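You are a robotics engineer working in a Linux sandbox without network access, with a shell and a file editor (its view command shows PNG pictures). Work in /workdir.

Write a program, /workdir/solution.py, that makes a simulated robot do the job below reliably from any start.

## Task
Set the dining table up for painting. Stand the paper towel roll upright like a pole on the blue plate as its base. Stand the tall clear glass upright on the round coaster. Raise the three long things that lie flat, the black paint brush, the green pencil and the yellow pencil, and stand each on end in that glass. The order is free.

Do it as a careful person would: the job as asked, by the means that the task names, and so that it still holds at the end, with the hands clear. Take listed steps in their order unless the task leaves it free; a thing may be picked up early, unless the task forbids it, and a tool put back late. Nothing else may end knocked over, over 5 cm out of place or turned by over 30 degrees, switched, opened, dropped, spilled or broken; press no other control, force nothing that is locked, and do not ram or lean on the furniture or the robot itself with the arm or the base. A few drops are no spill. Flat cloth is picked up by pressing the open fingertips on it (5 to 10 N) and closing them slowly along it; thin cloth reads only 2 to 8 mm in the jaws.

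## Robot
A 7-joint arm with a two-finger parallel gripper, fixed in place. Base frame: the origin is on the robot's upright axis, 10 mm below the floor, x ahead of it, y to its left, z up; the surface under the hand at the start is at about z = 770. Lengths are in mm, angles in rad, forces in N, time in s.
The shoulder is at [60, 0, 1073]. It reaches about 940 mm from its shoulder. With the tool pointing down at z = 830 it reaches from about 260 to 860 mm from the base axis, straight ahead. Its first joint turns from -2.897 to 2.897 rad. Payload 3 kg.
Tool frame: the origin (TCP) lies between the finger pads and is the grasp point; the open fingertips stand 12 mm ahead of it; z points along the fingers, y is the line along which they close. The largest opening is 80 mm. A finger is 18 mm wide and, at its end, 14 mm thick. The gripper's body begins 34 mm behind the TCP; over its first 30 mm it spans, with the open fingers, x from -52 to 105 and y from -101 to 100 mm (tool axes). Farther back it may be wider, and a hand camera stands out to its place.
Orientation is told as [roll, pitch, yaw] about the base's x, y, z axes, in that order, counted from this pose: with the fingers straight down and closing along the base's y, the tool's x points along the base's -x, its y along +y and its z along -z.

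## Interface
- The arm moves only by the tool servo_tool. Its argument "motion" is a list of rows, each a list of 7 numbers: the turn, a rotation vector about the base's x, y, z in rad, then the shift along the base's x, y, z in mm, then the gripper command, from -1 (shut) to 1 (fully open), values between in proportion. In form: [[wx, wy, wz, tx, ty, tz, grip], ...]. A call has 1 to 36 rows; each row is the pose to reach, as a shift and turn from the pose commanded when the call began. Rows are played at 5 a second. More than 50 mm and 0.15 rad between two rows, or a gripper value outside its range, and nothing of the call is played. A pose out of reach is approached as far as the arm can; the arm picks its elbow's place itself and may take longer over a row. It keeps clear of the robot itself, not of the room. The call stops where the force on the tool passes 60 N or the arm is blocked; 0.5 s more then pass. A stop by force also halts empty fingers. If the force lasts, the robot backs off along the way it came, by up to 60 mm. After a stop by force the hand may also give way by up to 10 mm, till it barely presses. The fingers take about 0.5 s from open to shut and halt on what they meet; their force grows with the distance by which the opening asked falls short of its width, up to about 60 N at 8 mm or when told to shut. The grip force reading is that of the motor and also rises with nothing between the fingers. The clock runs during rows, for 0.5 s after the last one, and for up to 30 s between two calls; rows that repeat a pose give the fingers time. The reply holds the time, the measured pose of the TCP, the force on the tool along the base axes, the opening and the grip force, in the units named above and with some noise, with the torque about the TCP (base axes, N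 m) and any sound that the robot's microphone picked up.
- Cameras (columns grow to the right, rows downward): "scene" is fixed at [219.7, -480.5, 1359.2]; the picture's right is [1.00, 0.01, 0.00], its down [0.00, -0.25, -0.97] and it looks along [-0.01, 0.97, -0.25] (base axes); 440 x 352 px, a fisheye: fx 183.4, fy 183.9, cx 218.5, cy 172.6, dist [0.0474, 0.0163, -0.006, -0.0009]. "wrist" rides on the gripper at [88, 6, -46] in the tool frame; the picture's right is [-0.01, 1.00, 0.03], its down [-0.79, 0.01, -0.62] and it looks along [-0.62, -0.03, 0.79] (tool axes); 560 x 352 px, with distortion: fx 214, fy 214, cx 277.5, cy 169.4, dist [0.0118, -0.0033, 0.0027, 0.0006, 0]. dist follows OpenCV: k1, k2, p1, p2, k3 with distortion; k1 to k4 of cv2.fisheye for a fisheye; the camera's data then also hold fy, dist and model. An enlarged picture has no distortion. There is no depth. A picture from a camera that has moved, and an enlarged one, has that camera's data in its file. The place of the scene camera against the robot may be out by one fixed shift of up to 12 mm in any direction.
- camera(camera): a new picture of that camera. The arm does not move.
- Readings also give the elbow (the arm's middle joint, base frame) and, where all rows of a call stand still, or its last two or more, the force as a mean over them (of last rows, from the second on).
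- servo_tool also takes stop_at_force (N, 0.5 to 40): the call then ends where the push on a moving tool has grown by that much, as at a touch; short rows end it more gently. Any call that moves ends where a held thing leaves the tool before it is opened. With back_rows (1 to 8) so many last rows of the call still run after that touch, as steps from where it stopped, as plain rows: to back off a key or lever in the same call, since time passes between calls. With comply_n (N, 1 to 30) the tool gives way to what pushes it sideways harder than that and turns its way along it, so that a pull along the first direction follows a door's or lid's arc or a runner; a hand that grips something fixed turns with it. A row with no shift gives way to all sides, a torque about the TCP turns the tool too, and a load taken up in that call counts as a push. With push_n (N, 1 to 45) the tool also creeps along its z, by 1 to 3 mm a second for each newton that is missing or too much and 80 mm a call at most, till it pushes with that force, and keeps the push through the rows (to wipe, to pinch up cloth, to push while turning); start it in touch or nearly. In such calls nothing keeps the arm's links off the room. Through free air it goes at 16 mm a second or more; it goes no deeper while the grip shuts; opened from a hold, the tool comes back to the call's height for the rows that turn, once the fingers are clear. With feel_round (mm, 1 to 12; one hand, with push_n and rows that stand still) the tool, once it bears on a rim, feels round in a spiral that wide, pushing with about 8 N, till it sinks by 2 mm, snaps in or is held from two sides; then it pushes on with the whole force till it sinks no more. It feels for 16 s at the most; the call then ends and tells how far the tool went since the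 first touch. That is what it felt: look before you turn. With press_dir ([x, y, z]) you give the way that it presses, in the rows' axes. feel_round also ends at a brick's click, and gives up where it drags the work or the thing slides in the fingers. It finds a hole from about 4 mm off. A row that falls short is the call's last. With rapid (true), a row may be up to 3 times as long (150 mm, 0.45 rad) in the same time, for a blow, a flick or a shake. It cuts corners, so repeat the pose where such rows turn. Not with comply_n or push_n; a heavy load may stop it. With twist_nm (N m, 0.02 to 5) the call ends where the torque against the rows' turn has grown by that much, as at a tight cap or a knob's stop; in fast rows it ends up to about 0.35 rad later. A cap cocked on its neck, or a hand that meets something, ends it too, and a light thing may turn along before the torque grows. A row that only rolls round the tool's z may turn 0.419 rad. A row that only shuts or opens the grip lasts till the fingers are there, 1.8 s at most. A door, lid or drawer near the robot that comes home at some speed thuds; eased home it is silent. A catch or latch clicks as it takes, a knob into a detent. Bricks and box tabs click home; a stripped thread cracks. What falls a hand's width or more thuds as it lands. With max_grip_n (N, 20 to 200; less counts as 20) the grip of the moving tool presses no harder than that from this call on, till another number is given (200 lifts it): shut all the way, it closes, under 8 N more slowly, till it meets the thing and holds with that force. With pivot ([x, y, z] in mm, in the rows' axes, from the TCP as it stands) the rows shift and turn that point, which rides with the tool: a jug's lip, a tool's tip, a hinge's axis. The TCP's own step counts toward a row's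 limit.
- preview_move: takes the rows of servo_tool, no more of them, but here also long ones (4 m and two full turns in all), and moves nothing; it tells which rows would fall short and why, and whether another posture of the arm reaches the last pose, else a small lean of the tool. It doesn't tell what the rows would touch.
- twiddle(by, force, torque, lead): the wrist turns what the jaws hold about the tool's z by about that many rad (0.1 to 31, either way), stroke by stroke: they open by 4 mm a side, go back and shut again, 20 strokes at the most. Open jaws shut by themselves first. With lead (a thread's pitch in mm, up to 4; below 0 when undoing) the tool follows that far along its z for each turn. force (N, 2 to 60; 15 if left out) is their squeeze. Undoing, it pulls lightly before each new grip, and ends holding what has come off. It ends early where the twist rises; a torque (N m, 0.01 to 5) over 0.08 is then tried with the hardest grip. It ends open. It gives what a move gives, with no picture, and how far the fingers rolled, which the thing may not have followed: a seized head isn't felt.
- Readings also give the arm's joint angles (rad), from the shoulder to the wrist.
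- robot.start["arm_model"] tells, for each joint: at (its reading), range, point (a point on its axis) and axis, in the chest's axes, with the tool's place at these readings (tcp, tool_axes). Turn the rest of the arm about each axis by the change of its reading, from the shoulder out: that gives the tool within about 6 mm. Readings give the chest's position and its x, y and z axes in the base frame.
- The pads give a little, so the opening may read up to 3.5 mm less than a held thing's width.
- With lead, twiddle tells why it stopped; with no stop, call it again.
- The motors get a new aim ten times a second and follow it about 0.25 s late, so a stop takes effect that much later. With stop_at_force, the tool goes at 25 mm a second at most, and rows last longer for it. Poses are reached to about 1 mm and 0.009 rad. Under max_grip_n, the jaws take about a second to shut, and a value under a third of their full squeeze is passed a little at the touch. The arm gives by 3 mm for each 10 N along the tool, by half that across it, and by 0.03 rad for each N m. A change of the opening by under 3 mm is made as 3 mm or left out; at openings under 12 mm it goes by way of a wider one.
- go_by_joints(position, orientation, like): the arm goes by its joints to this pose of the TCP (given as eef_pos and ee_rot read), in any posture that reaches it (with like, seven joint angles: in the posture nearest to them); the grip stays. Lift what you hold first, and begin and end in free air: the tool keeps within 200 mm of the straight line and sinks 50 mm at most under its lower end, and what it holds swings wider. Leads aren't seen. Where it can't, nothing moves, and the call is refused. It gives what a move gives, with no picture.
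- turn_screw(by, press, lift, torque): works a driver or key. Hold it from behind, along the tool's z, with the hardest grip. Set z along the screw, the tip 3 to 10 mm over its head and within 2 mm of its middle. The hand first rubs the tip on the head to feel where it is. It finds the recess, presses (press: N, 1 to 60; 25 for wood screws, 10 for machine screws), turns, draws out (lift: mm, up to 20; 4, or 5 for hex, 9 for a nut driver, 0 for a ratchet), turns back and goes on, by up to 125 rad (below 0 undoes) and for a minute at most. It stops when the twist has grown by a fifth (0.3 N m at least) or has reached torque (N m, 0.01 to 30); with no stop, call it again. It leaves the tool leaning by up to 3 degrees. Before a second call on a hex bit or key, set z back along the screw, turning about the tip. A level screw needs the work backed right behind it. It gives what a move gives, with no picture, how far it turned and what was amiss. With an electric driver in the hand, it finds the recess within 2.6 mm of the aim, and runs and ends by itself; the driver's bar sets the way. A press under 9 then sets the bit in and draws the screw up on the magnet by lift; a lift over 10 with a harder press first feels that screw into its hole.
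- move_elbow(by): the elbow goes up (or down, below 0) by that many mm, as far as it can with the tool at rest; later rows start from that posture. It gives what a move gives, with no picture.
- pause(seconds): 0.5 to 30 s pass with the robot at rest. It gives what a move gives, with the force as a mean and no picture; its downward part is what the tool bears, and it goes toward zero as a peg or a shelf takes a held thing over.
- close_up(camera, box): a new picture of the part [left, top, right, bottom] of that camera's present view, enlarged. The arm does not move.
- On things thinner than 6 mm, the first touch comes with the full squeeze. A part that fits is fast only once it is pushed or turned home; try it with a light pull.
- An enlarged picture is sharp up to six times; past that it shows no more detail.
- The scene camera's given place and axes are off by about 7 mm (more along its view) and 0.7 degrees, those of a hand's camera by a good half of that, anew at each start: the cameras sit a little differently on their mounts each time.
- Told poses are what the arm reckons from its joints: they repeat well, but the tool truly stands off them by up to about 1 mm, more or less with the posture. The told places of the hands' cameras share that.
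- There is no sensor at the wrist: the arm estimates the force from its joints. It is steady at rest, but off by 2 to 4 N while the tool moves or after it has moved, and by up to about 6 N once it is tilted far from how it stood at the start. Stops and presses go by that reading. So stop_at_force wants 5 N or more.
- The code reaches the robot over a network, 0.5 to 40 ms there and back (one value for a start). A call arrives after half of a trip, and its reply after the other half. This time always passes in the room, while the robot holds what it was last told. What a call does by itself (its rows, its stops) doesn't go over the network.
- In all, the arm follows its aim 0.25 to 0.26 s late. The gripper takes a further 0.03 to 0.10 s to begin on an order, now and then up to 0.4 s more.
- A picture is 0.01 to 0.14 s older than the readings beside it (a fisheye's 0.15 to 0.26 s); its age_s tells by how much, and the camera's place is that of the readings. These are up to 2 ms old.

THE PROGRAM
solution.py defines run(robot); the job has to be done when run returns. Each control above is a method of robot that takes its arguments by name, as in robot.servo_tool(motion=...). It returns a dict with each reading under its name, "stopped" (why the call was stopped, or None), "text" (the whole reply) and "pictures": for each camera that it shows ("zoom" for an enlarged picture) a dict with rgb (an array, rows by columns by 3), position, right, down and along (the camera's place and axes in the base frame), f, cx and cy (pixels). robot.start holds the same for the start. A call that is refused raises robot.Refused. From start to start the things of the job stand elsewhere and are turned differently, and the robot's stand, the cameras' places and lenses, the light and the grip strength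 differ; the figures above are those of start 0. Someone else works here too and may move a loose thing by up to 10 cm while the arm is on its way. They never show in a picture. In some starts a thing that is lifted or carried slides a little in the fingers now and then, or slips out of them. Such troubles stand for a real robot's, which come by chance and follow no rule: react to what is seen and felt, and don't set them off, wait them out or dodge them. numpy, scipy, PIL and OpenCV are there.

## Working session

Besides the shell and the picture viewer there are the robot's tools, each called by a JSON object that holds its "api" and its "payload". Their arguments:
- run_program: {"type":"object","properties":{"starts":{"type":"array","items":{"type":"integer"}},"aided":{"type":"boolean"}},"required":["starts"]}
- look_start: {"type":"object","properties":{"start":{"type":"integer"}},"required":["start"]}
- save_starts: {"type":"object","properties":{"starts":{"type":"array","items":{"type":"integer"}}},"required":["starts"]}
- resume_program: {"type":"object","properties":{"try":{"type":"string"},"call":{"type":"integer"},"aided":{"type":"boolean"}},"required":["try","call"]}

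Start 0 reads:
clock: 0.0
eef_pos: [368.0, 339.6, 1168.5]
ee_rot: [-0.002, 0.002, 0.002]
contact_force: [0.0, 0.0, 0.0]
ft_torque: [0.0, 0.0, 0.0]
gripper_width: 80.0
finger_force: 0.0
joint angles: [0.812, -0.319, 0.019, 2.161, 0.007, 1.302, 0.827]
elbow: [44.0, -14.0, 1398.8]
chest position: [0.1, -0.0, 1072.9]
chest axes: [[1.0, -0.0001, 0.0], [0.0001, 1.0, 0.0], [0.0, 0.0, 1.0]]
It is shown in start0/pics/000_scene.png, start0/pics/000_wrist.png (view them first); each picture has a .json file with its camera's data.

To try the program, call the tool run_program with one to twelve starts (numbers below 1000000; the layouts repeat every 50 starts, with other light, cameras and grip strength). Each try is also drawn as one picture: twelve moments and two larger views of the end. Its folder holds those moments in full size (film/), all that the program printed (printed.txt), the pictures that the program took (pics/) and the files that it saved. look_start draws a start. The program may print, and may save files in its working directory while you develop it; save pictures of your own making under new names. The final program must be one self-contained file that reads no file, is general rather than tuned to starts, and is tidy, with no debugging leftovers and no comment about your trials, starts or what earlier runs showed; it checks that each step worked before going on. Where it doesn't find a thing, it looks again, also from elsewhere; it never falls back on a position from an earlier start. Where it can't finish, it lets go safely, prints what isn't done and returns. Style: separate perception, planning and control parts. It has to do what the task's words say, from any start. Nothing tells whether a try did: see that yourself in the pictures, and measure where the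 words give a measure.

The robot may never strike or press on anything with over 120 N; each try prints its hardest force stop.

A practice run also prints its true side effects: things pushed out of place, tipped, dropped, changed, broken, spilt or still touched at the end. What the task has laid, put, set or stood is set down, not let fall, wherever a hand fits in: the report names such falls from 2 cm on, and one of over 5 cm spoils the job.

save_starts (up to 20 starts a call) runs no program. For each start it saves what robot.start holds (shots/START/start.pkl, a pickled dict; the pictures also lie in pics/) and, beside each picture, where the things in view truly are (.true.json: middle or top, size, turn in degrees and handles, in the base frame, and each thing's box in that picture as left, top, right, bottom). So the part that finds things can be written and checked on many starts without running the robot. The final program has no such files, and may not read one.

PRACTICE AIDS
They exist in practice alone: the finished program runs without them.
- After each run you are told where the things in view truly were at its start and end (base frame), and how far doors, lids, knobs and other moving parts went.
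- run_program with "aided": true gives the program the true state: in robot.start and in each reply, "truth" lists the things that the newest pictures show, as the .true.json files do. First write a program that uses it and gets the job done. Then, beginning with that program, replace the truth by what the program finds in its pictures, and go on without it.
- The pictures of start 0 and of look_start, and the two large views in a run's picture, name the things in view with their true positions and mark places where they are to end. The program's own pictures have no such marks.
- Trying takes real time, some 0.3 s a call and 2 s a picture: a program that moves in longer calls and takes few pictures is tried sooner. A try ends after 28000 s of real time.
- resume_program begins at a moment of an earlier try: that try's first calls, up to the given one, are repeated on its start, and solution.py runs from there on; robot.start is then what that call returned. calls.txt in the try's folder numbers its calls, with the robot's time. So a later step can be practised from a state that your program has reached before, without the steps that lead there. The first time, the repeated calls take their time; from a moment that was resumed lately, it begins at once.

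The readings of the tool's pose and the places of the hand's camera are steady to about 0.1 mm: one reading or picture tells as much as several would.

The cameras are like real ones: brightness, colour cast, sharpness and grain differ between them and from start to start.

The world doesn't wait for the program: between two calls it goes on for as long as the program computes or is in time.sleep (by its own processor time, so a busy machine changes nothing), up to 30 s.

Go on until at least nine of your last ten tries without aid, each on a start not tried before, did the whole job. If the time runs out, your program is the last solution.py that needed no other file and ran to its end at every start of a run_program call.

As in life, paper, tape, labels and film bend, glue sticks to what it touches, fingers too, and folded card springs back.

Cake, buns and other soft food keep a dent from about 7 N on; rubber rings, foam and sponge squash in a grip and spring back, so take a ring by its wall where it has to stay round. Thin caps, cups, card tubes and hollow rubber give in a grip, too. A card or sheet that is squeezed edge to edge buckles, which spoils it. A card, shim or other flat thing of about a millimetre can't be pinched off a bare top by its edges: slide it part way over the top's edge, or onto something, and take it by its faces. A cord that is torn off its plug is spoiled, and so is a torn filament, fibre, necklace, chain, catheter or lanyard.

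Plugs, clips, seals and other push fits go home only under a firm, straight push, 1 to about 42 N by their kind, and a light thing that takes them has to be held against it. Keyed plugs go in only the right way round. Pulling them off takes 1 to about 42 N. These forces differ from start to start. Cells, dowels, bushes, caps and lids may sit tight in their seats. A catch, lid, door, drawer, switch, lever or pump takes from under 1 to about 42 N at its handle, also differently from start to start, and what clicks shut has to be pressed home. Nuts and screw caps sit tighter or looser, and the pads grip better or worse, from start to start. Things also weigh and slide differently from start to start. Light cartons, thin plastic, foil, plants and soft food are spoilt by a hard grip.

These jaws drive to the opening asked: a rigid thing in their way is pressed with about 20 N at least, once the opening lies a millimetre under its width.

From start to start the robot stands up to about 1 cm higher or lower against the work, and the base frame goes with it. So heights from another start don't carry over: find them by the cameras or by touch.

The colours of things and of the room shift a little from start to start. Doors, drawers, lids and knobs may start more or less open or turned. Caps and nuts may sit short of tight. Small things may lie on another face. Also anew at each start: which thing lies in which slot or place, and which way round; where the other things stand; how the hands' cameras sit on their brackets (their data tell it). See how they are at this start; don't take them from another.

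```bash
cd /workdir; ls -laR . | head -50; cat start0/pics/*.json; nproc; free -g; python3 -c "import cv2, numpy, scipy; print(cv2.__version__, numpy.__version__, scipy.__version__)"; python3 --version; pip list 2>/dev/null
```

```text
.:
total 16
drwxr-xr-x  4 agent agent 4096 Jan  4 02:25 .
drwxr-xr-x 22 root  root  4096 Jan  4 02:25 ..
drwxr-xr-x  2 agent agent 4096 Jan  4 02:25 pics
drwxr-xr-x  3 agent agent 4096 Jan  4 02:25 start0

./pics:
total 8
drwxr-xr-x 2 agent agent 4096 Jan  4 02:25 .
drwxr-xr-x 4 agent agent 4096 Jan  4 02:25 ..

./start0:
total 12
drwxr-xr-x 3 agent agent 4096 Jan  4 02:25 .
drwxr-xr-x 4 agent agent 4096 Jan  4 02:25 ..
drwxr-xr-x 2 agent agent 4096 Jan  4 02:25 pics

./start0/pics:
total 520
drwxr-xr-x 2 agent agent   4096 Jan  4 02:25 .
drwxr-xr-x 3 agent agent   4096 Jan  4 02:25 ..
-rw-r--r-- 1 agent agent    272 Jan  1  1970 000_scene.json
-rw-r--r-- 1 agent agent 219461 Jan  1  1970 000_scene.png
-rw-r--r-- 1 agent agent    274 Jan  1  1970 000_wrist.json
-rw-r--r-- 1 agent agent 294798 Jan  1  1970 000_wrist.png
{"position": [219.7, -480.5, 1359.2], "right": [0.9999, 0.0135, 0.0], "down": [0.0033, -0.2474, -0.9689], "along": [-0.0131, 0.9688, -0.2475], "f": 183.4, "cx": 218.5, "cy": 172.6, "fy": 183.9, "dist": [0.0474, 0.0163, -0.006, -0.0009], "model": "fisheye", "age_s": 0.229}{"position": [280.1, 344.7, 1214.8], "right": [0.0074, 0.9994, -0.0327], "down": [0.788, 0.0143, 0.6156], "along": [0.6157, -0.0303, -0.7874], "f": 214.0, "cx": 277.5, "cy": 169.4, "fy": 214.0, "dist": [0.0118, -0.0033, 0.0027, 0.0006, 0], "model": "radial", "age_s": 0.106}2
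               total        used        free      shared  buff/cache   available
Mem:               3           0           3           0           0           3
Swap:              0           0           0
4.12.0 2.3.5 1.16.1
Python 3.13.15
```

View /workdir/start0/pics/000_scene.png

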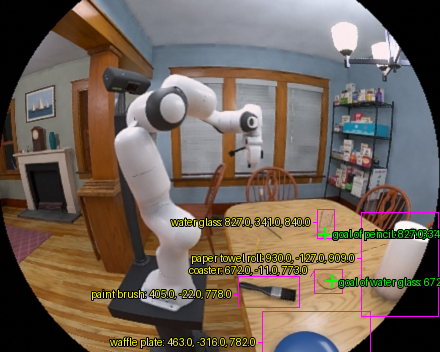

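View /workdir/start0/pics/000_wrist.png

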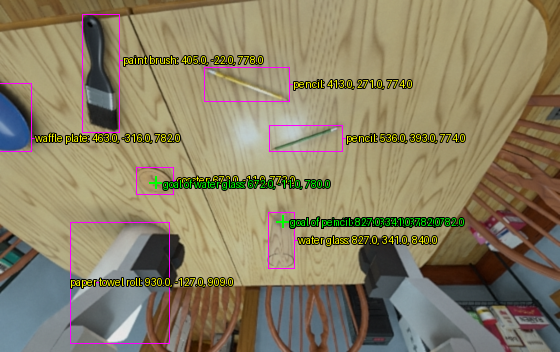

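{"api": "save_starts", "payload": {"starts": [0,1,2,3,4,5,6,7,8,9,10,11,12,13,14,15,16,17,18,19]}}

```text
shots/0: start.pkl, pics/000_scene.true.json, pics/000_wrist.true.json
shots/1: start.pkl, pics/000_scene.true.json, pics/000_wrist.true.json
shots/2: start.pkl, pics/000_scene.true.json, pics/000_wrist.true.json
shots/3: start.pkl, pics/000_scene.true.json, pics/000_wrist.true.json
shots/4: start.pkl, pics/000_scene.true.json, pics/000_wrist.true.json
shots/5: start.pkl, pics/000_scene.true.json, pics/000_wrist.true.json
shots/6: start.pkl, pics/000_scene.true.json, pics/000_wrist.true.json
shots/7: start.pkl, pics/000_scene.true.json, pics/000_wrist.true.json
shots/8: start.pkl, pics/000_scene.true.json, pics/000_wrist.true.json
shots/9: start.pkl, pics/000_scene.true.json, pics/000_wrist.true.json
shots/10: start.pkl, pics/000_scene.true.json, pics/000_wrist.true.json
shots/11: start.pkl, pics/000_scene.true.json, pics/000_wrist.true.json
shots/12: start.pkl, pics/000_scene.true.json, pics/000_wrist.true.json
shots/13: start.pkl, pics/000_scene.true.json, pics/000_wrist.true.json
shots/14: start.pkl, pics/000_scene.true.json, pics/000_wrist.true.json
shots/15: start.pkl, pics/000_scene.true.json, pics/000_wrist.true.json
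shots/16: start.pkl, pics/000_scene.true.json, pics/000_wrist.true.json
shots/17: start.pkl, pics/000_scene.true.json, pics/000_wrist.true.json
shots/18: start.pkl, pics/000_scene.true.json, pics/000_wrist.true.json
shots/19: start.pkl, pics/000_scene.true.json, pics/000_wrist.true.json
```

{"api": "look_start", "payload": {"start": 1}}

```text
clock: 0.0
eef_pos: [424.6, -48.5, 1197.3]
ee_rot: [0.0, 0.001, 0.0]
contact_force: [0.0, 0.0, 0.0]
ft_torque: [0.0, 0.0, 0.0]
gripper_width: 80.0
finger_force: 0.1
joint angles: [-0.063, -0.606, -0.052, 2.325, -0.03, 1.424, -0.101]
elbow: [-51.9, 2.9, 1380.0]
chest position: [0.1, 0.0, 1073.0]
chest axes: [[1.0, 0.0, 0.0], [0.0, 1.0, 0.0], [0.0, 0.0, 1.0]]
pictures: runs/002_start1/pics/000_scene.png, runs/002_start1/pics/000_wrist.png
```

```bash
cd /workdir; ls shots/0/pics; cat shots/0/pics/*.true.json; python3 -c "
import pickle
d=pickle.load(open('shots/0/start.pkl','rb'))
for k,v in d.items():
    if k=='pictures':
        for c,p in v.items(): print(c,{a:(b if a!='rgb' else (b.shape,b.dtype)) for a,b in p.items()})
    else: print(k,repr(v))
"
```

```text
000_scene.json
000_scene.png
000_scene.true.json
000_wrist.json
000_wrist.png
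000_wrist.true.json
{"time_s": 0.0, "things": [{"name": "paper towel roll", "centre": [930.0, -127.0, 909.0], "size": [162.0, 162.0, 279.0], "yaw": -68.0, "tilt": 0, "foot_top_z": [770.0, 1049.0], "box": [361, 212, 438, 316]}, {"name": "waffle plate", "centre": [463.0, -316.0, 782.0], "size": [200.0, 200.0, 25.0], "yaw": 75.0, "tilt": 0, "foot_top_z": [770.0, 795.0], "box": [262, 311, 370, 394]}, {"name": "water glass", "centre": [827.0, 341.0, 840.0], "size": [72.0, 68.0, 140.0], "yaw": -133.0, "tilt": 0, "foot_top_z": [770.0, 910.0], "box": [317, 209, 334, 238]}, {"name": "coaster", "centre": [672.0, -11.0, 773.0], "size": [96.0, 96.0, 7.0], "yaw": -169.0, "tilt": 0, "foot_top_z": [770.0, 777.0], "box": [314, 269, 342, 293]}, {"name": "paint brush", "centre": [405.0, -22.0, 778.0], "size": [220.0, 51.0, 17.0], "yaw": -22.0, "tilt": 0, "foot_top_z": [770.0, 786.0], "handles": [[345.0, 2.0, 777.0]], "box": [238, 276, 299, 307]}, {"name": "pencil", "centre": [536.0, 393.0, 774.0], "size": [172.0, 8.0, 8.0], "yaw": -68.0, "tilt": 0, "foot_top_z": [770.0, 777.0]}, {"name": "pencil", "centre": [413.0, 271.0, 774.0], "size": [172.0, 8.0, 8.0], "yaw": 69.0, "tilt": 0, "foot_top_z": [770.0, 777.0]}]}{"time_s": 0.0, "things": [{"name": "paper towel roll", "centre": [930.0, -127.0, 909.0], "size": [162.0, 162.0, 279.0], "yaw": -68.0, "tilt": 0, "foot_top_z": [770.0, 1049.0], "box": [70, 222, 169, 343]}, {"name": "waffle plate", "centre": [463.0, -316.0, 782.0], "size": [200.0, 200.0, 25.0], "yaw": 75.0, "tilt": 0, "foot_top_z": [770.0, 795.0], "box": [-14, 83, 31, 151]}, {"name": "water glass", "centre": [827.0, 341.0, 840.0], "size": [72.0, 68.0, 140.0], "yaw": -133.0, "tilt": 0, "foot_top_z": [770.0, 910.0], "box": [268, 212, 294, 268]}, {"name": "coaster", "centre": [672.0, -11.0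, 773.0], "size": [96.0, 96.0, 7.0], "yaw": -169.0, "tilt": 0, "foot_top_z": [770.0, 777.0], "box": [136, 167, 173, 194]}, {"name": "paint brush", "centre": [405.0, -22.0, 778.0], "size": [220.0, 51.0, 17.0], "yaw": -22.0, "tilt": 0, "foot_top_z": [770.0, 786.0], "handles": [[345.0, 2.0, 777.0]], "box": [82, 14, 119, 132]}, {"name": "pencil", "centre": [536.0, 393.0, 774.0], "size": [172.0, 8.0, 8.0], "yaw": -68.0, "tilt": 0, "foot_top_z": [770.0, 777.0], "box": [269, 125, 342, 151]}, {"name": "pencil", "centre": [413.0, 271.0, 774.0], "size": [172.0, 8.0, 8.0], "yaw": 69.0, "tilt": 0, "foot_top_z": [770.0, 777.0], "box": [204, 67, 289, 101]}]}stopped None
text 'clock: 0.0\neef_pos: [368.0, 339.6, 1168.5]\nee_rot: [-0.002, 0.002, 0.002]\ncontact_force: [0.0, 0.0, 0.0]\nft_torque: [0.0, 0.0, 0.0]\ngripper_width: 80.0\nfinger_force: 0.0\njoint angles: [0.812, -0.319, 0.019, 2.161, 0.007, 1.302, 0.827]\nelbow: [44.0, -14.0, 1398.8]\nchest position: [0.1, -0.0, 1072.9]\nchest axes: [[1.0, -0.0001, 0.0], [0.0001, 1.0, 0.0], [0.0, 0.0, 1.0]]'
clock 0.0
eef_pos [368.0, 339.6, 1168.5]
ee_rot [-0.002, 0.002, 0.002]
contact_force [0.0, 0.0, 0.0]
ft_torque [0.0, 0.0, 0.0]
gripper_width 80.0
finger_force 0.0
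joint angles [0.812, -0.319, 0.019, 2.161, 0.007, 1.302, 0.827]
elbow [44.0, -14.0, 1398.8]
chest position [0.1, -0.0, 1072.9]
chest axes [[1.0, -0.0001, 0.0], [0.0001, 1.0, 0.0], [0.0, 0.0, 1.0]]
scene {'position': array([ 219.7, -480.5, 1359.2]), 'right': array([0.9999, 0.0135, 0.    ]), 'down': array([ 0.0033, -0.2474, -0.9689]), 'along': array([-0.0131,  0.9688, -0.2475]), 'f': 183.4, 'cx': 218.5, 'cy': 172.6, 'fy': 183.9, 'dist': array([ 0.0474,  0.0163, -0.006 , -0.0009]), 'model': 'fisheye', 'age_s': 0.229, 'rgb': ((352, 440, 3), dtype('uint8'))}
wrist {'position': array([ 280.1,  344.7, 1214.8]), 'right': array([ 0.0074,  0.9994, -0.0327]), 'down': array([0.788 , 0.0143, 0.6156]), 'along': array([ 0.6157, -0.0303, -0.7874]), 'f': 214.0, 'cx': 277.5, 'cy': 169.4, 'fy': 214.0, 'dist': array([ 0.0118, -0.0033,  0.0027,  0.0006,  0.    ]), 'model': 'radial', 'age_s': 0.106, 'rgb': ((352, 560, 3), dtype('uint8'))}
arm_model {'at': [0.81193, -0.31992, 0.01937, 2.16124, 0.00663, 1.30236, 0.82746], 'range': [[-2.86234, 2.86234], [-1.72788, 1.72788], [-2.86234, 2.86234], [0.10472, 3.03687], [-2.86234, 2.86234], [-0.57596, 3.12414], [-3.64774, 2.07694]], 'point': [[60.0, 0.0, 0.0], [60.0, 0.0, 0.0], [-8.4, -72.1, 300.0], [44.3, -14.2, 325.9], [308.9, 275.1, 302.8], [308.9, 275.1, 302.8], [368.2, 339.9, 195.6]], 'axis': [[0.0, 0.0, 1.0], [-0.7256, 0.6881, 0.0], [-0.2164, -0.2282, 0.9492], [-0.7382, 0.6745, -0.0061], [0.6512, 0.7103, -0.2672], [-0.737, 0.6759, 0.0003], [-0.0016, -0.0013, -1.0]], 'slides': [False, False, False, False, False, False, False], 'tcp': [368.0, 339.7, 95.6], 'tool_axes': [[-1.0, -0.0012, 0.0016], [-0.0012, 1.0, -0.0013], [-0.0016, -0.0013, -1.0]]}
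```

View /workdir/runs/002_start1/pics/000_wrist.png

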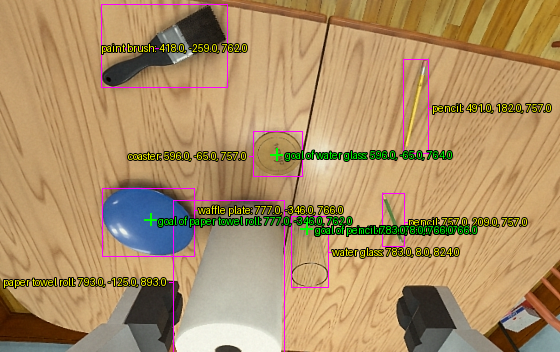

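```bash
cd /workdir; cat > tab.py <<'E'
import json,pickle,glob,sys,numpy as np
for s in sorted(int(p.split('/')[1]) for p in glob.glob('shots/*')):
    d=pickle.load(open(f'shots/{s}/start.pkl','rb'))
    T={}
    for c in ('scene','wrist'):
        for t in json.load(open(f'shots/{s}/pics/000_{c}.true.json'))['things']:
            T[(t['name'],tuple(t['centre']))]=t
    print(s,d['eef_pos'],d['ee_rot'],d['pictures']['scene']['position'],d['pictures']['scene']['along'])
    for t in T.values():
        print('    %-18s'%t['name'],t['centre'],t['size'],t['yaw'],t['tilt'],t['foot_top_z'],'r=%.0f'%np.hypot(t['centre'][0]-60,t['centre'][1]))
E
python3 tab.py
```

```text
0 [368.0, 339.6, 1168.5] [-0.002, 0.002, 0.002] [ 219.7 -480.5 1359.2] [-0.0131  0.9688 -0.2475]
    paper towel roll   [930.0, -127.0, 909.0] [162.0, 162.0, 279.0] -68.0 0 [770.0, 1049.0] r=879
    waffle plate       [463.0, -316.0, 782.0] [200.0, 200.0, 25.0] 75.0 0 [770.0, 795.0] r=512
    water glass        [827.0, 341.0, 840.0] [72.0, 68.0, 140.0] -133.0 0 [770.0, 910.0] r=839
    coaster            [672.0, -11.0, 773.0] [96.0, 96.0, 7.0] -169.0 0 [770.0, 777.0] r=612
    paint brush        [405.0, -22.0, 778.0] [220.0, 51.0, 17.0] -22.0 0 [770.0, 786.0] r=346
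    pencil             [536.0, 393.0, 774.0] [172.0, 8.0, 8.0] -68.0 0 [770.0, 777.0] r=617
    pencil             [413.0, 271.0, 774.0] [172.0, 8.0, 8.0] 69.0 0 [770.0, 777.0] r=445
1 [424.6, -48.5, 1197.3] [0.0, 0.001, 0.0] [ 231.2  494.9 1492. ] [ 0.5524 -0.2517 -0.7947]
    paper towel roll   [793.0, -125.0, 893.0] [162.0, 162.0, 279.0] -97.0 0 [754.0, 1033.0] r=744
    waffle plate       [777.0, -346.0, 766.0] [200.0, 200.0, 25.0] -79.0 0 [754.0, 779.0] r=796
    water glass        [783.0, 8.0, 824.0] [72.0, 68.0, 140.0] -53.0 0 [754.0, 894.0] r=723
    coaster            [596.0, -65.0, 757.0] [96.0, 96.0, 7.0] -162.0 0 [754.0, 761.0] r=540
    paint brush        [418.0, -259.0, 762.0] [220.0, 51.0, 17.0] 116.0 0 [754.0, 770.0] r=442
    pencil             [757.0, 209.0, 757.0] [172.0, 8.0, 8.0] -151.0 0 [754.0, 761.0] r=728
    pencil             [491.0, 182.0, 757.0] [172.0, 8.0, 8.0] 3.0 0 [754.0, 761.0] r=468
2 [527.0, 16.2, 1148.3] [0.0, 0.002, 0.0] [ 232.3  644.6 1331.4] [ 0.6095 -0.2637 -0.7476]
    paper towel roll   [874.0, 152.0, 891.0] [162.0, 162.0, 279.0] 79.0 0 [752.0, 1031.0] r=828
    waffle plate       [819.0, -274.0, 765.0] [200.0, 200.0, 25.0] -171.0 0 [752.0, 777.0] r=807
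    water glass        [845.0, 381.0, 822.0] [72.0, 68.0, 140.0] -126.0 0 [752.0, 892.0] r=873
    coaster            [625.0, -4.0, 755.0] [96.0, 96.0, 7.0] 170.0 0 [752.0, 759.0] r=565
    paint brush        [483.0, -255.0, 760.0] [220.0, 51.0, 17.0] -49.0 0 [752.0, 769.0] r=494
    pencil             [745.0, 368.0, 756.0] [172.0, 8.0, 8.0] 108.0 0 [752.0, 760.0] r=778
    pencil             [494.0, 161.0, 756.0] [172.0, 8.0, 8.0] -134.0 0 [752.0, 760.0] r=463
3 [260.3, 414.7, 1212.9] [0.0, 0.0, 0.0] [ 403.4  630.9 1351. ] [ 0.1711 -0.9516 -0.2554]
    paper towel roll   [842.0, 121.0, 901.0] [162.0, 162.0, 279.0] -160.0 0 [762.0, 1041.0] r=791
    waffle plate       [821.0, -248.0, 774.0] [200.0, 200.0, 25.0] -179.0 0 [762.0, 787.0] r=800
    water glass        [686.0, 322.0, 832.0] [72.0, 68.0, 140.0] 14.0 0 [762.0, 902.0] r=704
    coaster            [591.0, -99.0, 765.0] [96.0, 96.0, 7.0] -6.0 0 [762.0, 769.0] r=540
    paint brush        [500.0, 74.0, 770.0] [220.0, 51.0, 17.0] -108.0 0 [762.0, 778.0] r=446
    pencil             [557.0, 500.0, 765.0] [172.0, 8.0, 8.0] -43.0 0 [762.0, 769.0] r=705
    pencil             [459.0, 254.0, 765.0] [172.0, 8.0, 8.0] 21.0 0 [762.0, 769.0] r=473
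4 [363.5, 147.7, 1222.8] [-0.002, 0.002, 0.002] [ 415.2 -637.  1357.4] [ 0.7584  0.6432 -0.1053]
    paper towel roll   [876.0, 144.0, 905.0] [162.0, 162.0, 279.0] 76.0 0 [765.0, 1044.0] r=829
    waffle plate       [662.0, -317.0, 778.0] [200.0, 200.0, 25.0] -155.0 0 [765.0, 790.0] r=680
    water glass        [683.0, 279.0, 835.0] [72.0, 68.0, 140.0] 175.0 0 [765.0, 905.0] r=683
    coaster            [657.0, -71.0, 769.0] [96.0, 96.0, 7.0] 163.0 0 [765.0, 772.0] r=601
    paint brush        [400.0, -156.0, 773.0] [220.0, 51.0, 17.0] 63.0 0 [765.0, 782.0] r=374
    pencil             [557.0, 263.0, 769.0] [172.0, 8.0, 8.0] 51.0 0 [765.0, 773.0] r=562
    pencil             [474.0, 121.0, 769.0] [172.0, 8.0, 8.0] -160.0 0 [765.0, 773.0] r=431
5 [400.7, 90.2, 1182.5] [0.002, -0.002, 0.0] [ 225.2 -484.  1504.7] [ 0.2593  0.7925 -0.5519]
    paper towel roll   [943.0, 48.0, 901.0] [162.0, 162.0, 279.0] -96.0 0 [761.0, 1040.0] r=884
    waffle plate       [655.0, -207.0, 774.0] [200.0, 200.0, 25.0] 60.0 0 [761.0, 786.0] r=630
    water glass        [801.0, 247.0, 831.0] [72.0, 68.0, 140.0] 139.0 0 [761.0, 901.0] r=781
    coaster            [613.0, 292.0, 765.0] [96.0, 96.0, 7.0] 6.0 0 [761.0, 768.0] r=625
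    paint brush        [478.0, 23.0, 770.0] [220.0, 51.0, 17.0] -17.0 0 [761.0, 778.0] r=419
    pencil             [764.0, 464.0, 765.0] [172.0, 8.0, 8.0] 98.0 0 [761.0, 769.0] r=843
    pencil             [491.0, 314.0, 765.0] [172.0, 8.0, 8.0] -49.0 0 [761.0, 769.0] r=533
6 [309.6, -373.4, 1136.7] [0.0, -0.002, 0.0] [ 389.1  636.  1504.5] [-0.5425 -0.6933 -0.4743]
    paper towel roll   [466.0, -777.0, 899.0] [162.0, 162.0, 279.0] -102.0 0 [760.0, 1039.0] r=877
    waffle plate       [220.0, -669.0, 772.0] [200.0, 200.0, 25.0] -53.0 0 [760.0, 785.0] r=688
    water glass        [592.0, -357.0, 830.0] [72.0, 68.0, 140.0] 99.0 0 [760.0, 900.0] r=641
    coaster            [588.0, -521.0, 763.0] [96.0, 96.0, 7.0] -58.0 0 [760.0, 767.0] r=742
    paint brush        [190.0, -400.0, 768.0] [220.0, 51.0, 17.0] 21.0 0 [760.0, 776.0] r=421
    pencil             [724.0, -208.0, 763.0] [172.0, 8.0, 8.0] -107.0 0 [760.0, 767.0] r=696
    pencil             [565.0, -135.0, 763.0] [172.0, 8.0, 8.0] -172.0 0 [760.0, 767.0] r=523
7 [501.9, 181.6, 1158.5] [0.0, 0.0, 0.0] [ 397.9 -631.2 1504.6] [-0.1047  0.9305 -0.3509]
    paper towel roll   [852.0, -157.0, 897.0] [162.0, 162.0, 279.0] 103.0 0 [757.0, 1036.0] r=807
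    waffle plate       [606.0, -315.0, 770.0] [200.0, 200.0, 25.0] 88.0 0 [757.0, 782.0] r=630
    water glass        [740.0, 209.0, 827.0] [72.0, 68.0, 140.0] 46.0 0 [757.0, 897.0] r=711
    coaster            [515.0, 85.0, 761.0] [96.0, 96.0, 7.0] 154.0 0 [757.0, 764.0] r=463
    paint brush        [430.0, -133.0, 765.0] [220.0, 51.0, 17.0] 96.0 0 [757.0, 774.0] r=393
    pencil             [538.0, 412.0, 761.0] [172.0, 8.0, 8.0] 23.0 0 [757.0, 765.0] r=631
    pencil             [399.0, 158.0, 761.0] [172.0, 8.0, 8.0] 106.0 0 [757.0, 765.0] r=374
8 [447.0, 3.6, 1179.3] [0.0, 0.0, 0.0] [ 405.2  630.5 1345.3] [ 0.2606 -0.9651 -0.0244]
    paper towel roll   [852.0, -25.0, 891.0] [162.0, 162.0, 279.0] -161.0 0 [751.0, 1030.0] r=792
    waffle plate       [867.0, -238.0, 764.0] [200.0, 200.0, 25.0] 26.0 0 [751.0, 776.0] r=841
    water glass        [806.0, 464.0, 821.0] [72.0, 68.0, 140.0] -53.0 0 [751.0, 891.0] r=879
    coaster            [562.0, -86.0, 755.0] [96.0, 96.0, 7.0] -28.0 0 [751.0, 758.0] r=509
    paint brush        [419.0, 41.0, 760.0] [220.0, 51.0, 17.0] -14.0 0 [751.0, 768.0] r=361
    pencil             [483.0, 369.0, 755.0] [172.0, 8.0, 8.0] 167.0 0 [751.0, 759.0] r=561
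    pencil             [468.0, 196.0, 755.0] [172.0, 8.0, 8.0] 4.0 0 [751.0, 759.0] r=453
9 [368.7, -60.7, 1180.5] [0.002, 0.0, 0.0] [ 231.  -483.2 1357.1] [ 0.5456  0.8328 -0.0934]
    paper towel roll   [843.0, -16.0, 904.0] [162.0, 162.0, 279.0] -44.0 0 [764.0, 1043.0] r=783
    waffle plate       [580.0, -320.0, 777.0] [200.0, 200.0, 25.0] -80.0 0 [764.0, 790.0] r=611
    water glass        [674.0, 296.0, 835.0] [72.0, 68.0, 140.0] -114.0 0 [764.0, 905.0] r=682
    coaster            [725.0, 149.0, 768.0] [96.0, 96.0, 7.0] 90.0 0 [764.0, 771.0] r=681
    paint brush        [564.0, -100.0, 773.0] [220.0, 51.0, 17.0] 174.0 0 [764.0, 781.0] r=514
    pencil             [552.0, 417.0, 768.0] [172.0, 8.0, 8.0] 63.0 0 [764.0, 772.0] r=645
    pencil             [480.0, 113.0, 768.0] [172.0, 8.0, 8.0] -104.0 0 [764.0, 772.0] r=435
10 [433.4, 263.2, 1136.5] [0.002, 0.002, -0.003] [  53.5  630.4 1359.2] [ 0.1754 -0.9708 -0.1635]
    paper towel roll   [863.0, -55.0, 907.0] [162.0, 162.0, 279.0] -80.0 0 [768.0, 1047.0] r=805
    waffle plate       [621.0, -251.0, 781.0] [200.0, 200.0, 25.0] -86.0 0 [768.0, 793.0] r=615
    water glass        [851.0, 242.0, 838.0] [72.0, 68.0, 140.0] 60.0 0 [768.0, 908.0] r=827
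    coaster            [548.0, -45.0, 771.0] [96.0, 96.0, 7.0] -155.0 0 [768.0, 775.0] r=490
    paint brush        [356.0, -118.0, 776.0] [220.0, 51.0, 17.0] 91.0 0 [768.0, 785.0] r=319
    pencil             [644.0, 460.0, 772.0] [172.0, 8.0, 8.0] 122.0 0 [768.0, 776.0] r=743
    pencil             [405.0, 277.0, 772.0] [172.0, 8.0, 8.0] 119.0 0 [768.0, 776.0] r=442
11 [427.6, -102.2, 1133.1] [0.0, 0.0, -0.002] [ 412.3  495.  1331.7] [ 0.612  -0.2458 -0.7517]
    paper towel roll   [836.0, -69.0, 892.0] [162.0, 162.0, 279.0] -103.0 0 [752.0, 1031.0] r=779
    waffle plate       [688.0, -324.0, 765.0] [200.0, 200.0, 25.0] -37.0 0 [752.0, 777.0] r=707
    water glass        [860.0, 206.0, 822.0] [72.0, 68.0, 140.0] 69.0 0 [752.0, 892.0] r=826
    coaster            [597.0, 164.0, 756.0] [96.0, 96.0, 7.0] -91.0 0 [752.0, 759.0] r=561
    paint brush        [377.0, -91.0, 761.0] [220.0, 51.0, 17.0] -51.0 0 [752.0, 769.0] r=330
    pencil             [563.0, 342.0, 756.0] [172.0, 8.0, 8.0] 3.0 0 [752.0, 760.0] r=608
    pencil             [406.0, 196.0, 756.0] [172.0, 8.0, 8.0] 34.0 0 [752.0, 760.0] r=398
12 [344.6, -237.2, 1182.6] [-0.002, 0.0, 0.0] [  50.5 -650.8 1502.1] [ 0.0248 -0.039  -0.9989]
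    paper towel roll   [643.0, -658.0, 907.0] [162.0, 162.0, 279.0] -118.0 0 [768.0, 1047.0] r=879
    waffle plate       [327.0, -644.0, 780.0] [200.0, 200.0, 25.0] 1.0 0 [768.0, 793.0] r=697
    water glass        [657.0, -345.0, 838.0] [72.0, 68.0, 140.0] 153.0 0 [768.0, 908.0] r=690
    coaster            [403.0, -404.0, 771.0] [96.0, 96.0, 7.0] 20.0 0 [768.0, 775.0] r=530
    paint brush        [81.0, -423.0, 776.0] [220.0, 51.0, 17.0] -120.0 0 [768.0, 784.0] r=424
    pencil             [689.0, -172.0, 772.0] [172.0, 8.0, 8.0] 11.0 0 [768.0, 775.0] r=652
    pencil             [499.0, -83.0, 772.0] [172.0, 8.0, 8.0] -75.0 0 [768.0, 775.0] r=447
13 [471.5, 200.3, 1211.1] [0.0, 0.0, 0.002] [ 416.1  497.8 1344.3] [ 0.8019 -0.1077 -0.5876]
    paper towel roll   [929.0, -19.0, 901.0] [162.0, 162.0, 279.0] -135.0 0 [762.0, 1041.0] r=869
    waffle plate       [694.0, -210.0, 774.0] [200.0, 200.0, 25.0] -56.0 0 [762.0, 787.0] r=668
    water glass        [718.0, 540.0, 832.0] [72.0, 68.0, 140.0] -17.0 0 [762.0, 902.0] r=851
    coaster            [776.0, 314.0, 765.0] [96.0, 96.0, 7.0] 79.0 0 [762.0, 769.0] r=782
    paint brush        [649.0, 74.0, 770.0] [220.0, 51.0, 17.0] -153.0 0 [762.0, 778.0] r=594
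    pencil             [581.0, 360.0, 766.0] [172.0, 8.0, 8.0] -50.0 0 [762.0, 769.0] r=633
    pencil             [482.0, 263.0, 766.0] [172.0, 8.0, 8.0] -175.0 0 [762.0, 769.0] r=497
14 [462.6, 10.1, 1213.3] [0.0, 0.0, 0.0] [ 234.6  486.7 1505. ] [ 0.7215 -0.6565 -0.22  ]
    paper towel roll   [758.0, 230.0, 894.0] [162.0, 162.0, 279.0] -66.0 0 [755.0, 1034.0] r=735
    waffle plate       [823.0, -193.0, 767.0] [200.0, 200.0, 25.0] -167.0 0 [755.0, 780.0] r=787
    water glass        [830.0, 375.0, 825.0] [72.0, 68.0, 140.0] 129.0 0 [755.0, 895.0] r=856
    coaster            [517.0, 342.0, 758.0] [96.0, 96.0, 7.0] -119.0 0 [755.0, 762.0] r=571
    paint brush        [420.0, 17.0, 763.0] [220.0, 51.0, 17.0] 109.0 0 [755.0, 772.0] r=360
    pencil             [655.0, 549.0, 759.0] [172.0, 8.0, 8.0] -66.0 0 [755.0, 763.0] r=810
    pencil             [416.0, 371.0, 759.0] [172.0, 8.0, 8.0] -59.0 0 [755.0, 763.0] r=514
15 [531.4, 146.2, 1221.9] [0.0, 0.0, 0.0] [  46.5 -633.8 1509.7] [-0.1742  0.7997 -0.5745]
    paper towel roll   [917.0, 73.0, 906.0] [162.0, 162.0, 279.0] 137.0 0 [767.0, 1046.0] r=860
    waffle plate       [745.0, -232.0, 779.0] [200.0, 200.0, 25.0] 157.0 0 [767.0, 792.0] r=723
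    water glass        [813.0, 222.0, 837.0] [72.0, 68.0, 140.0] 151.0 0 [767.0, 907.0] r=785
    coaster            [607.0, 11.0, 770.0] [96.0, 96.0, 7.0] 10.0 0 [767.0, 774.0] r=547
    paint brush        [444.0, -185.0, 775.0] [220.0, 51.0, 17.0] 74.0 0 [767.0, 783.0] r=426
    pencil             [683.0, 480.0, 771.0] [172.0, 8.0, 8.0] 171.0 0 [767.0, 774.0] r=786
    pencil             [520.0, 214.0, 771.0] [172.0, 8.0, 8.0] -23.0 0 [767.0, 774.0] r=507
16 [404.9, 260.3, 1160.3] [0.0, 0.0, 0.0] [ 415.8 -494.1 1339.5] [ 0.7832  0.2943 -0.5477]
    paper towel roll   [795.0, -70.0, 896.0] [162.0, 162.0, 279.0] 81.0 0 [756.0, 1035.0] r=738
    waffle plate       [757.0, -321.0, 769.0] [200.0, 200.0, 25.0] 35.0 0 [756.0, 781.0] r=767
    water glass        [845.0, 311.0, 826.0] [72.0, 68.0, 140.0] -126.0 0 [756.0, 896.0] r=844
    coaster            [759.0, 110.0, 760.0] [96.0, 96.0, 7.0] 49.0 0 [756.0, 763.0] r=708
    paint brush        [450.0, 11.0, 764.0] [220.0, 51.0, 17.0] 32.0 0 [756.0, 773.0] r=390
    pencil             [625.0, 464.0, 760.0] [172.0, 8.0, 8.0] -113.0 0 [756.0, 764.0] r=731
    pencil             [523.0, 219.0, 760.0] [172.0, 8.0, 8.0] -134.0 0 [756.0, 764.0] r=512
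17 [356.8, 176.0, 1184.2] [0.0, 0.0, 0.0] [  62.1  647.8 1508.3] [ 0.5965 -0.1113 -0.7949]
    paper towel roll   [865.0, 53.0, 909.0] [162.0, 162.0, 279.0] -162.0 0 [770.0, 1049.0] r=807
    waffle plate       [808.0, -175.0, 782.0] [200.0, 200.0, 25.0] 66.0 0 [770.0, 795.0] r=768
    water glass        [789.0, 288.0, 840.0] [72.0, 68.0, 140.0] 135.0 0 [770.0, 910.0] r=784
    coaster            [688.0, 257.0, 773.0] [96.0, 96.0, 7.0] 102.0 0 [770.0, 777.0] r=679
    paint brush        [585.0, -98.0, 778.0] [220.0, 51.0, 17.0] -93.0 0 [770.0, 787.0] r=534
    pencil             [725.0, 511.0, 774.0] [172.0, 8.0, 8.0] 165.0 0 [770.0, 778.0] r=839
    pencil             [441.0, 466.0, 774.0] [172.0, 8.0, 8.0] 58.0 0 [770.0, 778.0] r=602
18 [352.5, 246.7, 1132.7] [0.0, 0.0, 0.002] [  63.4 -647.2 1503.5] [ 0.6652  0.1396 -0.7335]
    paper towel roll   [850.0, 25.0, 903.0] [162.0, 162.0, 279.0] 17.0 0 [764.0, 1043.0] r=790
    waffle plate       [665.0, -231.0, 776.0] [200.0, 200.0, 25.0] -26.0 0 [764.0, 789.0] r=648
    water glass        [733.0, 240.0, 834.0] [72.0, 68.0, 140.0] 117.0 0 [764.0, 904.0] r=715
    coaster            [637.0, 43.0, 767.0] [96.0, 96.0, 7.0] -87.0 0 [764.0, 771.0] r=579
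    paint brush        [485.0, 30.0, 772.0] [220.0, 51.0, 17.0] -90.0 0 [764.0, 780.0] r=426
    pencil             [690.0, 418.0, 768.0] [172.0, 8.0, 8.0] -75.0 0 [764.0, 771.0] r=756
    pencil             [460.0, 364.0, 768.0] [172.0, 8.0, 8.0] -79.0 0 [764.0, 771.0] r=541
19 [460.4, 127.0, 1134.5] [0.0, 0.002, 0.0] [ 235.1 -647.4 1336.5] [ 0.7487  0.1257 -0.6509]
    paper towel roll   [876.0, -41.0, 895.0] [162.0, 162.0, 279.0] 1.0 0 [755.0, 1034.0] r=817
    waffle plate       [817.0, -320.0, 768.0] [200.0, 200.0, 25.0] -19.0 0 [755.0, 780.0] r=822
    water glass        [799.0, 130.0, 825.0] [72.0, 68.0, 140.0] 173.0 0 [755.0, 895.0] r=750
    coaster            [649.0, 14.0, 759.0] [96.0, 96.0, 7.0] 50.0 0 [755.0, 762.0] r=589
    paint brush        [463.0, -317.0, 763.0] [220.0, 51.0, 17.0] 94.0 0 [755.0, 772.0] r=513
    pencil             [689.0, 250.0, 759.0] [172.0, 8.0, 8.0] 165.0 0 [755.0, 763.0] r=677
    pencil             [599.0, 188.0, 759.0] [172.0, 8.0, 8.0] 179.0 0 [755.0, 763.0] r=571
```

```bash
cd /workdir; mkdir -p v; cat > mont.py <<'E'
import sys,cv2,numpy as np
def mont(ims,cols,out,scale=1):
    h=max(i.shape[0] for i in ims);w=max(i.shape[1] for i in ims)
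    rows=(len(ims)+cols-1)//cols
    M=np.zeros((rows*h,cols*w,3),np.uint8)
    for k,i in enumerate(ims):
        if i.ndim==2:i=cv2.cvtColor(i,cv2.COLOR_GRAY2BGR)
        M[k//cols*h:k//cols*h+i.shape[0],k%cols*w:k%cols*w+i.shape[1]]=i
    if scale!=1:M=cv2.resize(M,None,fx=scale,fy=scale,interpolation=cv2.INTER_AREA if scale<1 else cv2.INTER_CUBIC)
    cv2.imwrite(out,M)
if __name__=='__main__':
    mont([cv2.imread(p) for p in sys.argv[4:]],int(sys.argv[2]),sys.argv[1],float(sys.argv[3]))
E
python3 mont.py v/w0.png 3 1 shots/{0,2,3,4,5,6,7,8,9}/pics/000_wrist.png; python3 mont.py v/s0.png 3 1 shots/{0,2,3,4,5,6}/pics/000_scene.png
```

```text
(no output)
```

View /workdir/v/w0.png

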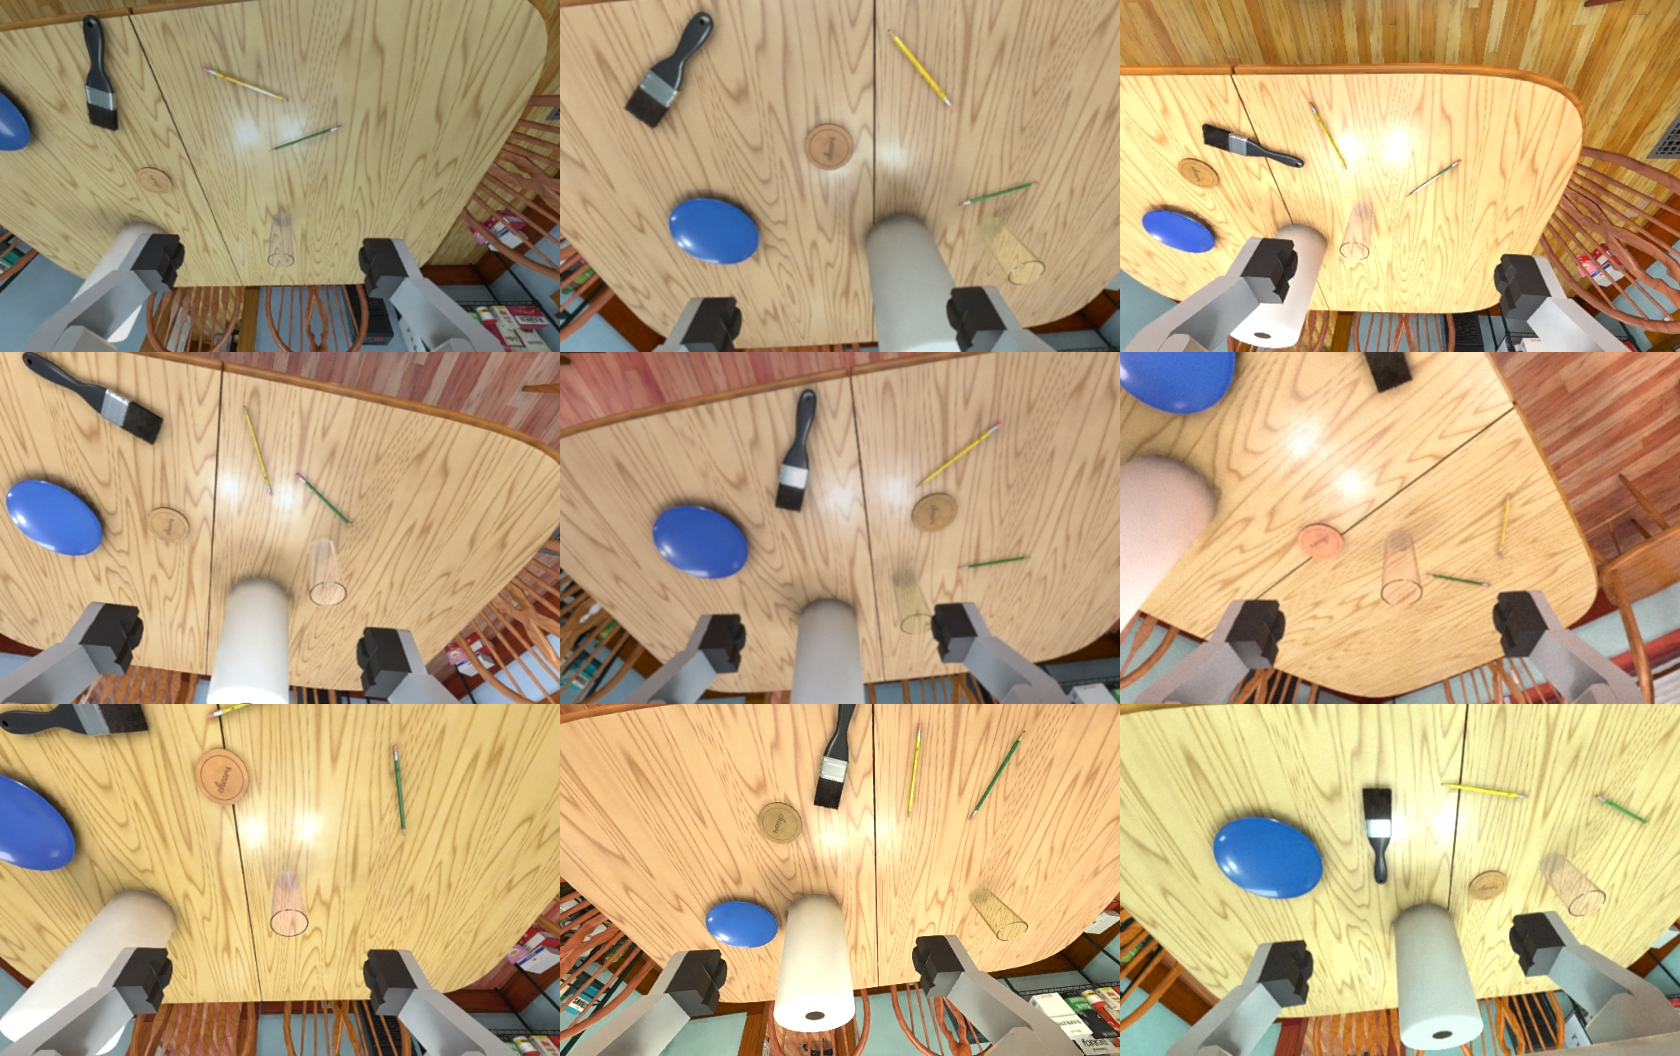

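View /workdir/v/s0.png

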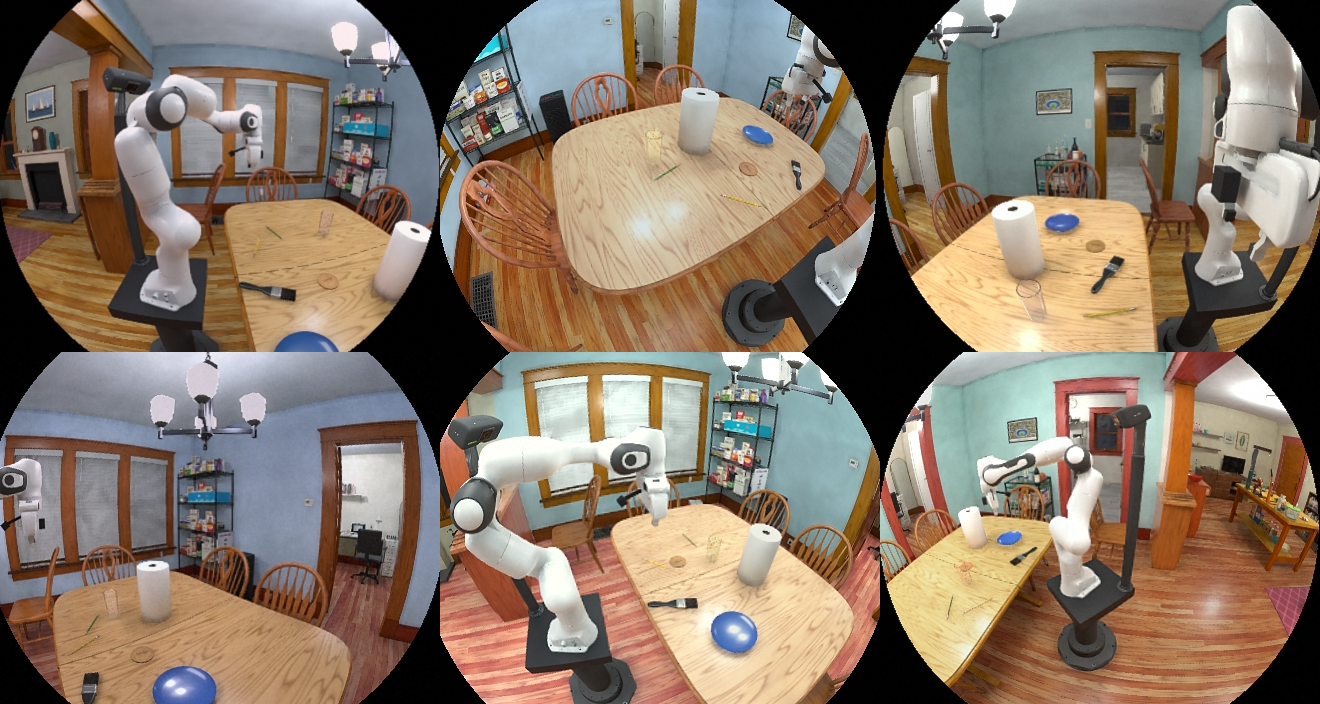

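{"api": "save_starts", "payload": {"starts": [20,21,22,23,24,25,26,27,28,29,30,31,32,33,34,35,36,37,38,39]}}

```text
shots/20: start.pkl, pics/000_scene.true.json, pics/000_wrist.true.json
shots/21: start.pkl, pics/000_scene.true.json, pics/000_wrist.true.json
shots/22: start.pkl, pics/000_scene.true.json, pics/000_wrist.true.json
shots/23: start.pkl, pics/000_scene.true.json, pics/000_wrist.true.json
shots/24: start.pkl, pics/000_scene.true.json, pics/000_wrist.true.json
shots/25: start.pkl, pics/000_scene.true.json, pics/000_wrist.true.json
shots/26: start.pkl, pics/000_scene.true.json, pics/000_wrist.true.json
shots/27: start.pkl, pics/000_scene.true.json, pics/000_wrist.true.json
shots/28: start.pkl, pics/000_scene.true.json, pics/000_wrist.true.json
shots/29: start.pkl, pics/000_scene.true.json, pics/000_wrist.true.json
shots/30: start.pkl, pics/000_scene.true.json, pics/000_wrist.true.json
shots/31: start.pkl, pics/000_scene.true.json, pics/000_wrist.true.json
shots/32: start.pkl, pics/000_scene.true.json, pics/000_wrist.true.json
shots/33: start.pkl, pics/000_scene.true.json, pics/000_wrist.true.json
shots/34: start.pkl, pics/000_scene.true.json, pics/000_wrist.true.json
shots/35: start.pkl, pics/000_scene.true.json, pics/000_wrist.true.json
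shots/36: start.pkl, pics/000_scene.true.json, pics/000_wrist.true.json
shots/37: start.pkl, pics/000_scene.true.json, pics/000_wrist.true.json
shots/38: start.pkl, pics/000_scene.true.json, pics/000_wrist.true.json
shots/39: start.pkl, pics/000_scene.true.json, pics/000_wrist.true.json
```

{"api": "save_starts", "payload": {"starts": [40,41,42,43,44,45,46,47,48,49,50,51,100,101]}}

```text
shots/40: start.pkl, pics/000_scene.true.json, pics/000_wrist.true.json
shots/41: start.pkl, pics/000_scene.true.json, pics/000_wrist.true.json
shots/42: start.pkl, pics/000_scene.true.json, pics/000_wrist.true.json
shots/43: start.pkl, pics/000_scene.true.json, pics/000_wrist.true.json
shots/44: start.pkl, pics/000_scene.true.json, pics/000_wrist.true.json
shots/45: start.pkl, pics/000_scene.true.json, pics/000_wrist.true.json
shots/46: start.pkl, pics/000_scene.true.json, pics/000_wrist.true.json
shots/47: start.pkl, pics/000_scene.true.json, pics/000_wrist.true.json
shots/48: start.pkl, pics/000_scene.true.json, pics/000_wrist.true.json
shots/49: start.pkl, pics/000_scene.true.json, pics/000_wrist.true.json
shots/50: start.pkl, pics/000_scene.true.json, pics/000_wrist.true.json
shots/51: start.pkl, pics/000_scene.true.json, pics/000_wrist.true.json
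shots/100: start.pkl, pics/000_scene.true.json, pics/000_wrist.true.json
shots/101: start.pkl, pics/000_scene.true.json, pics/000_wrist.true.json
```

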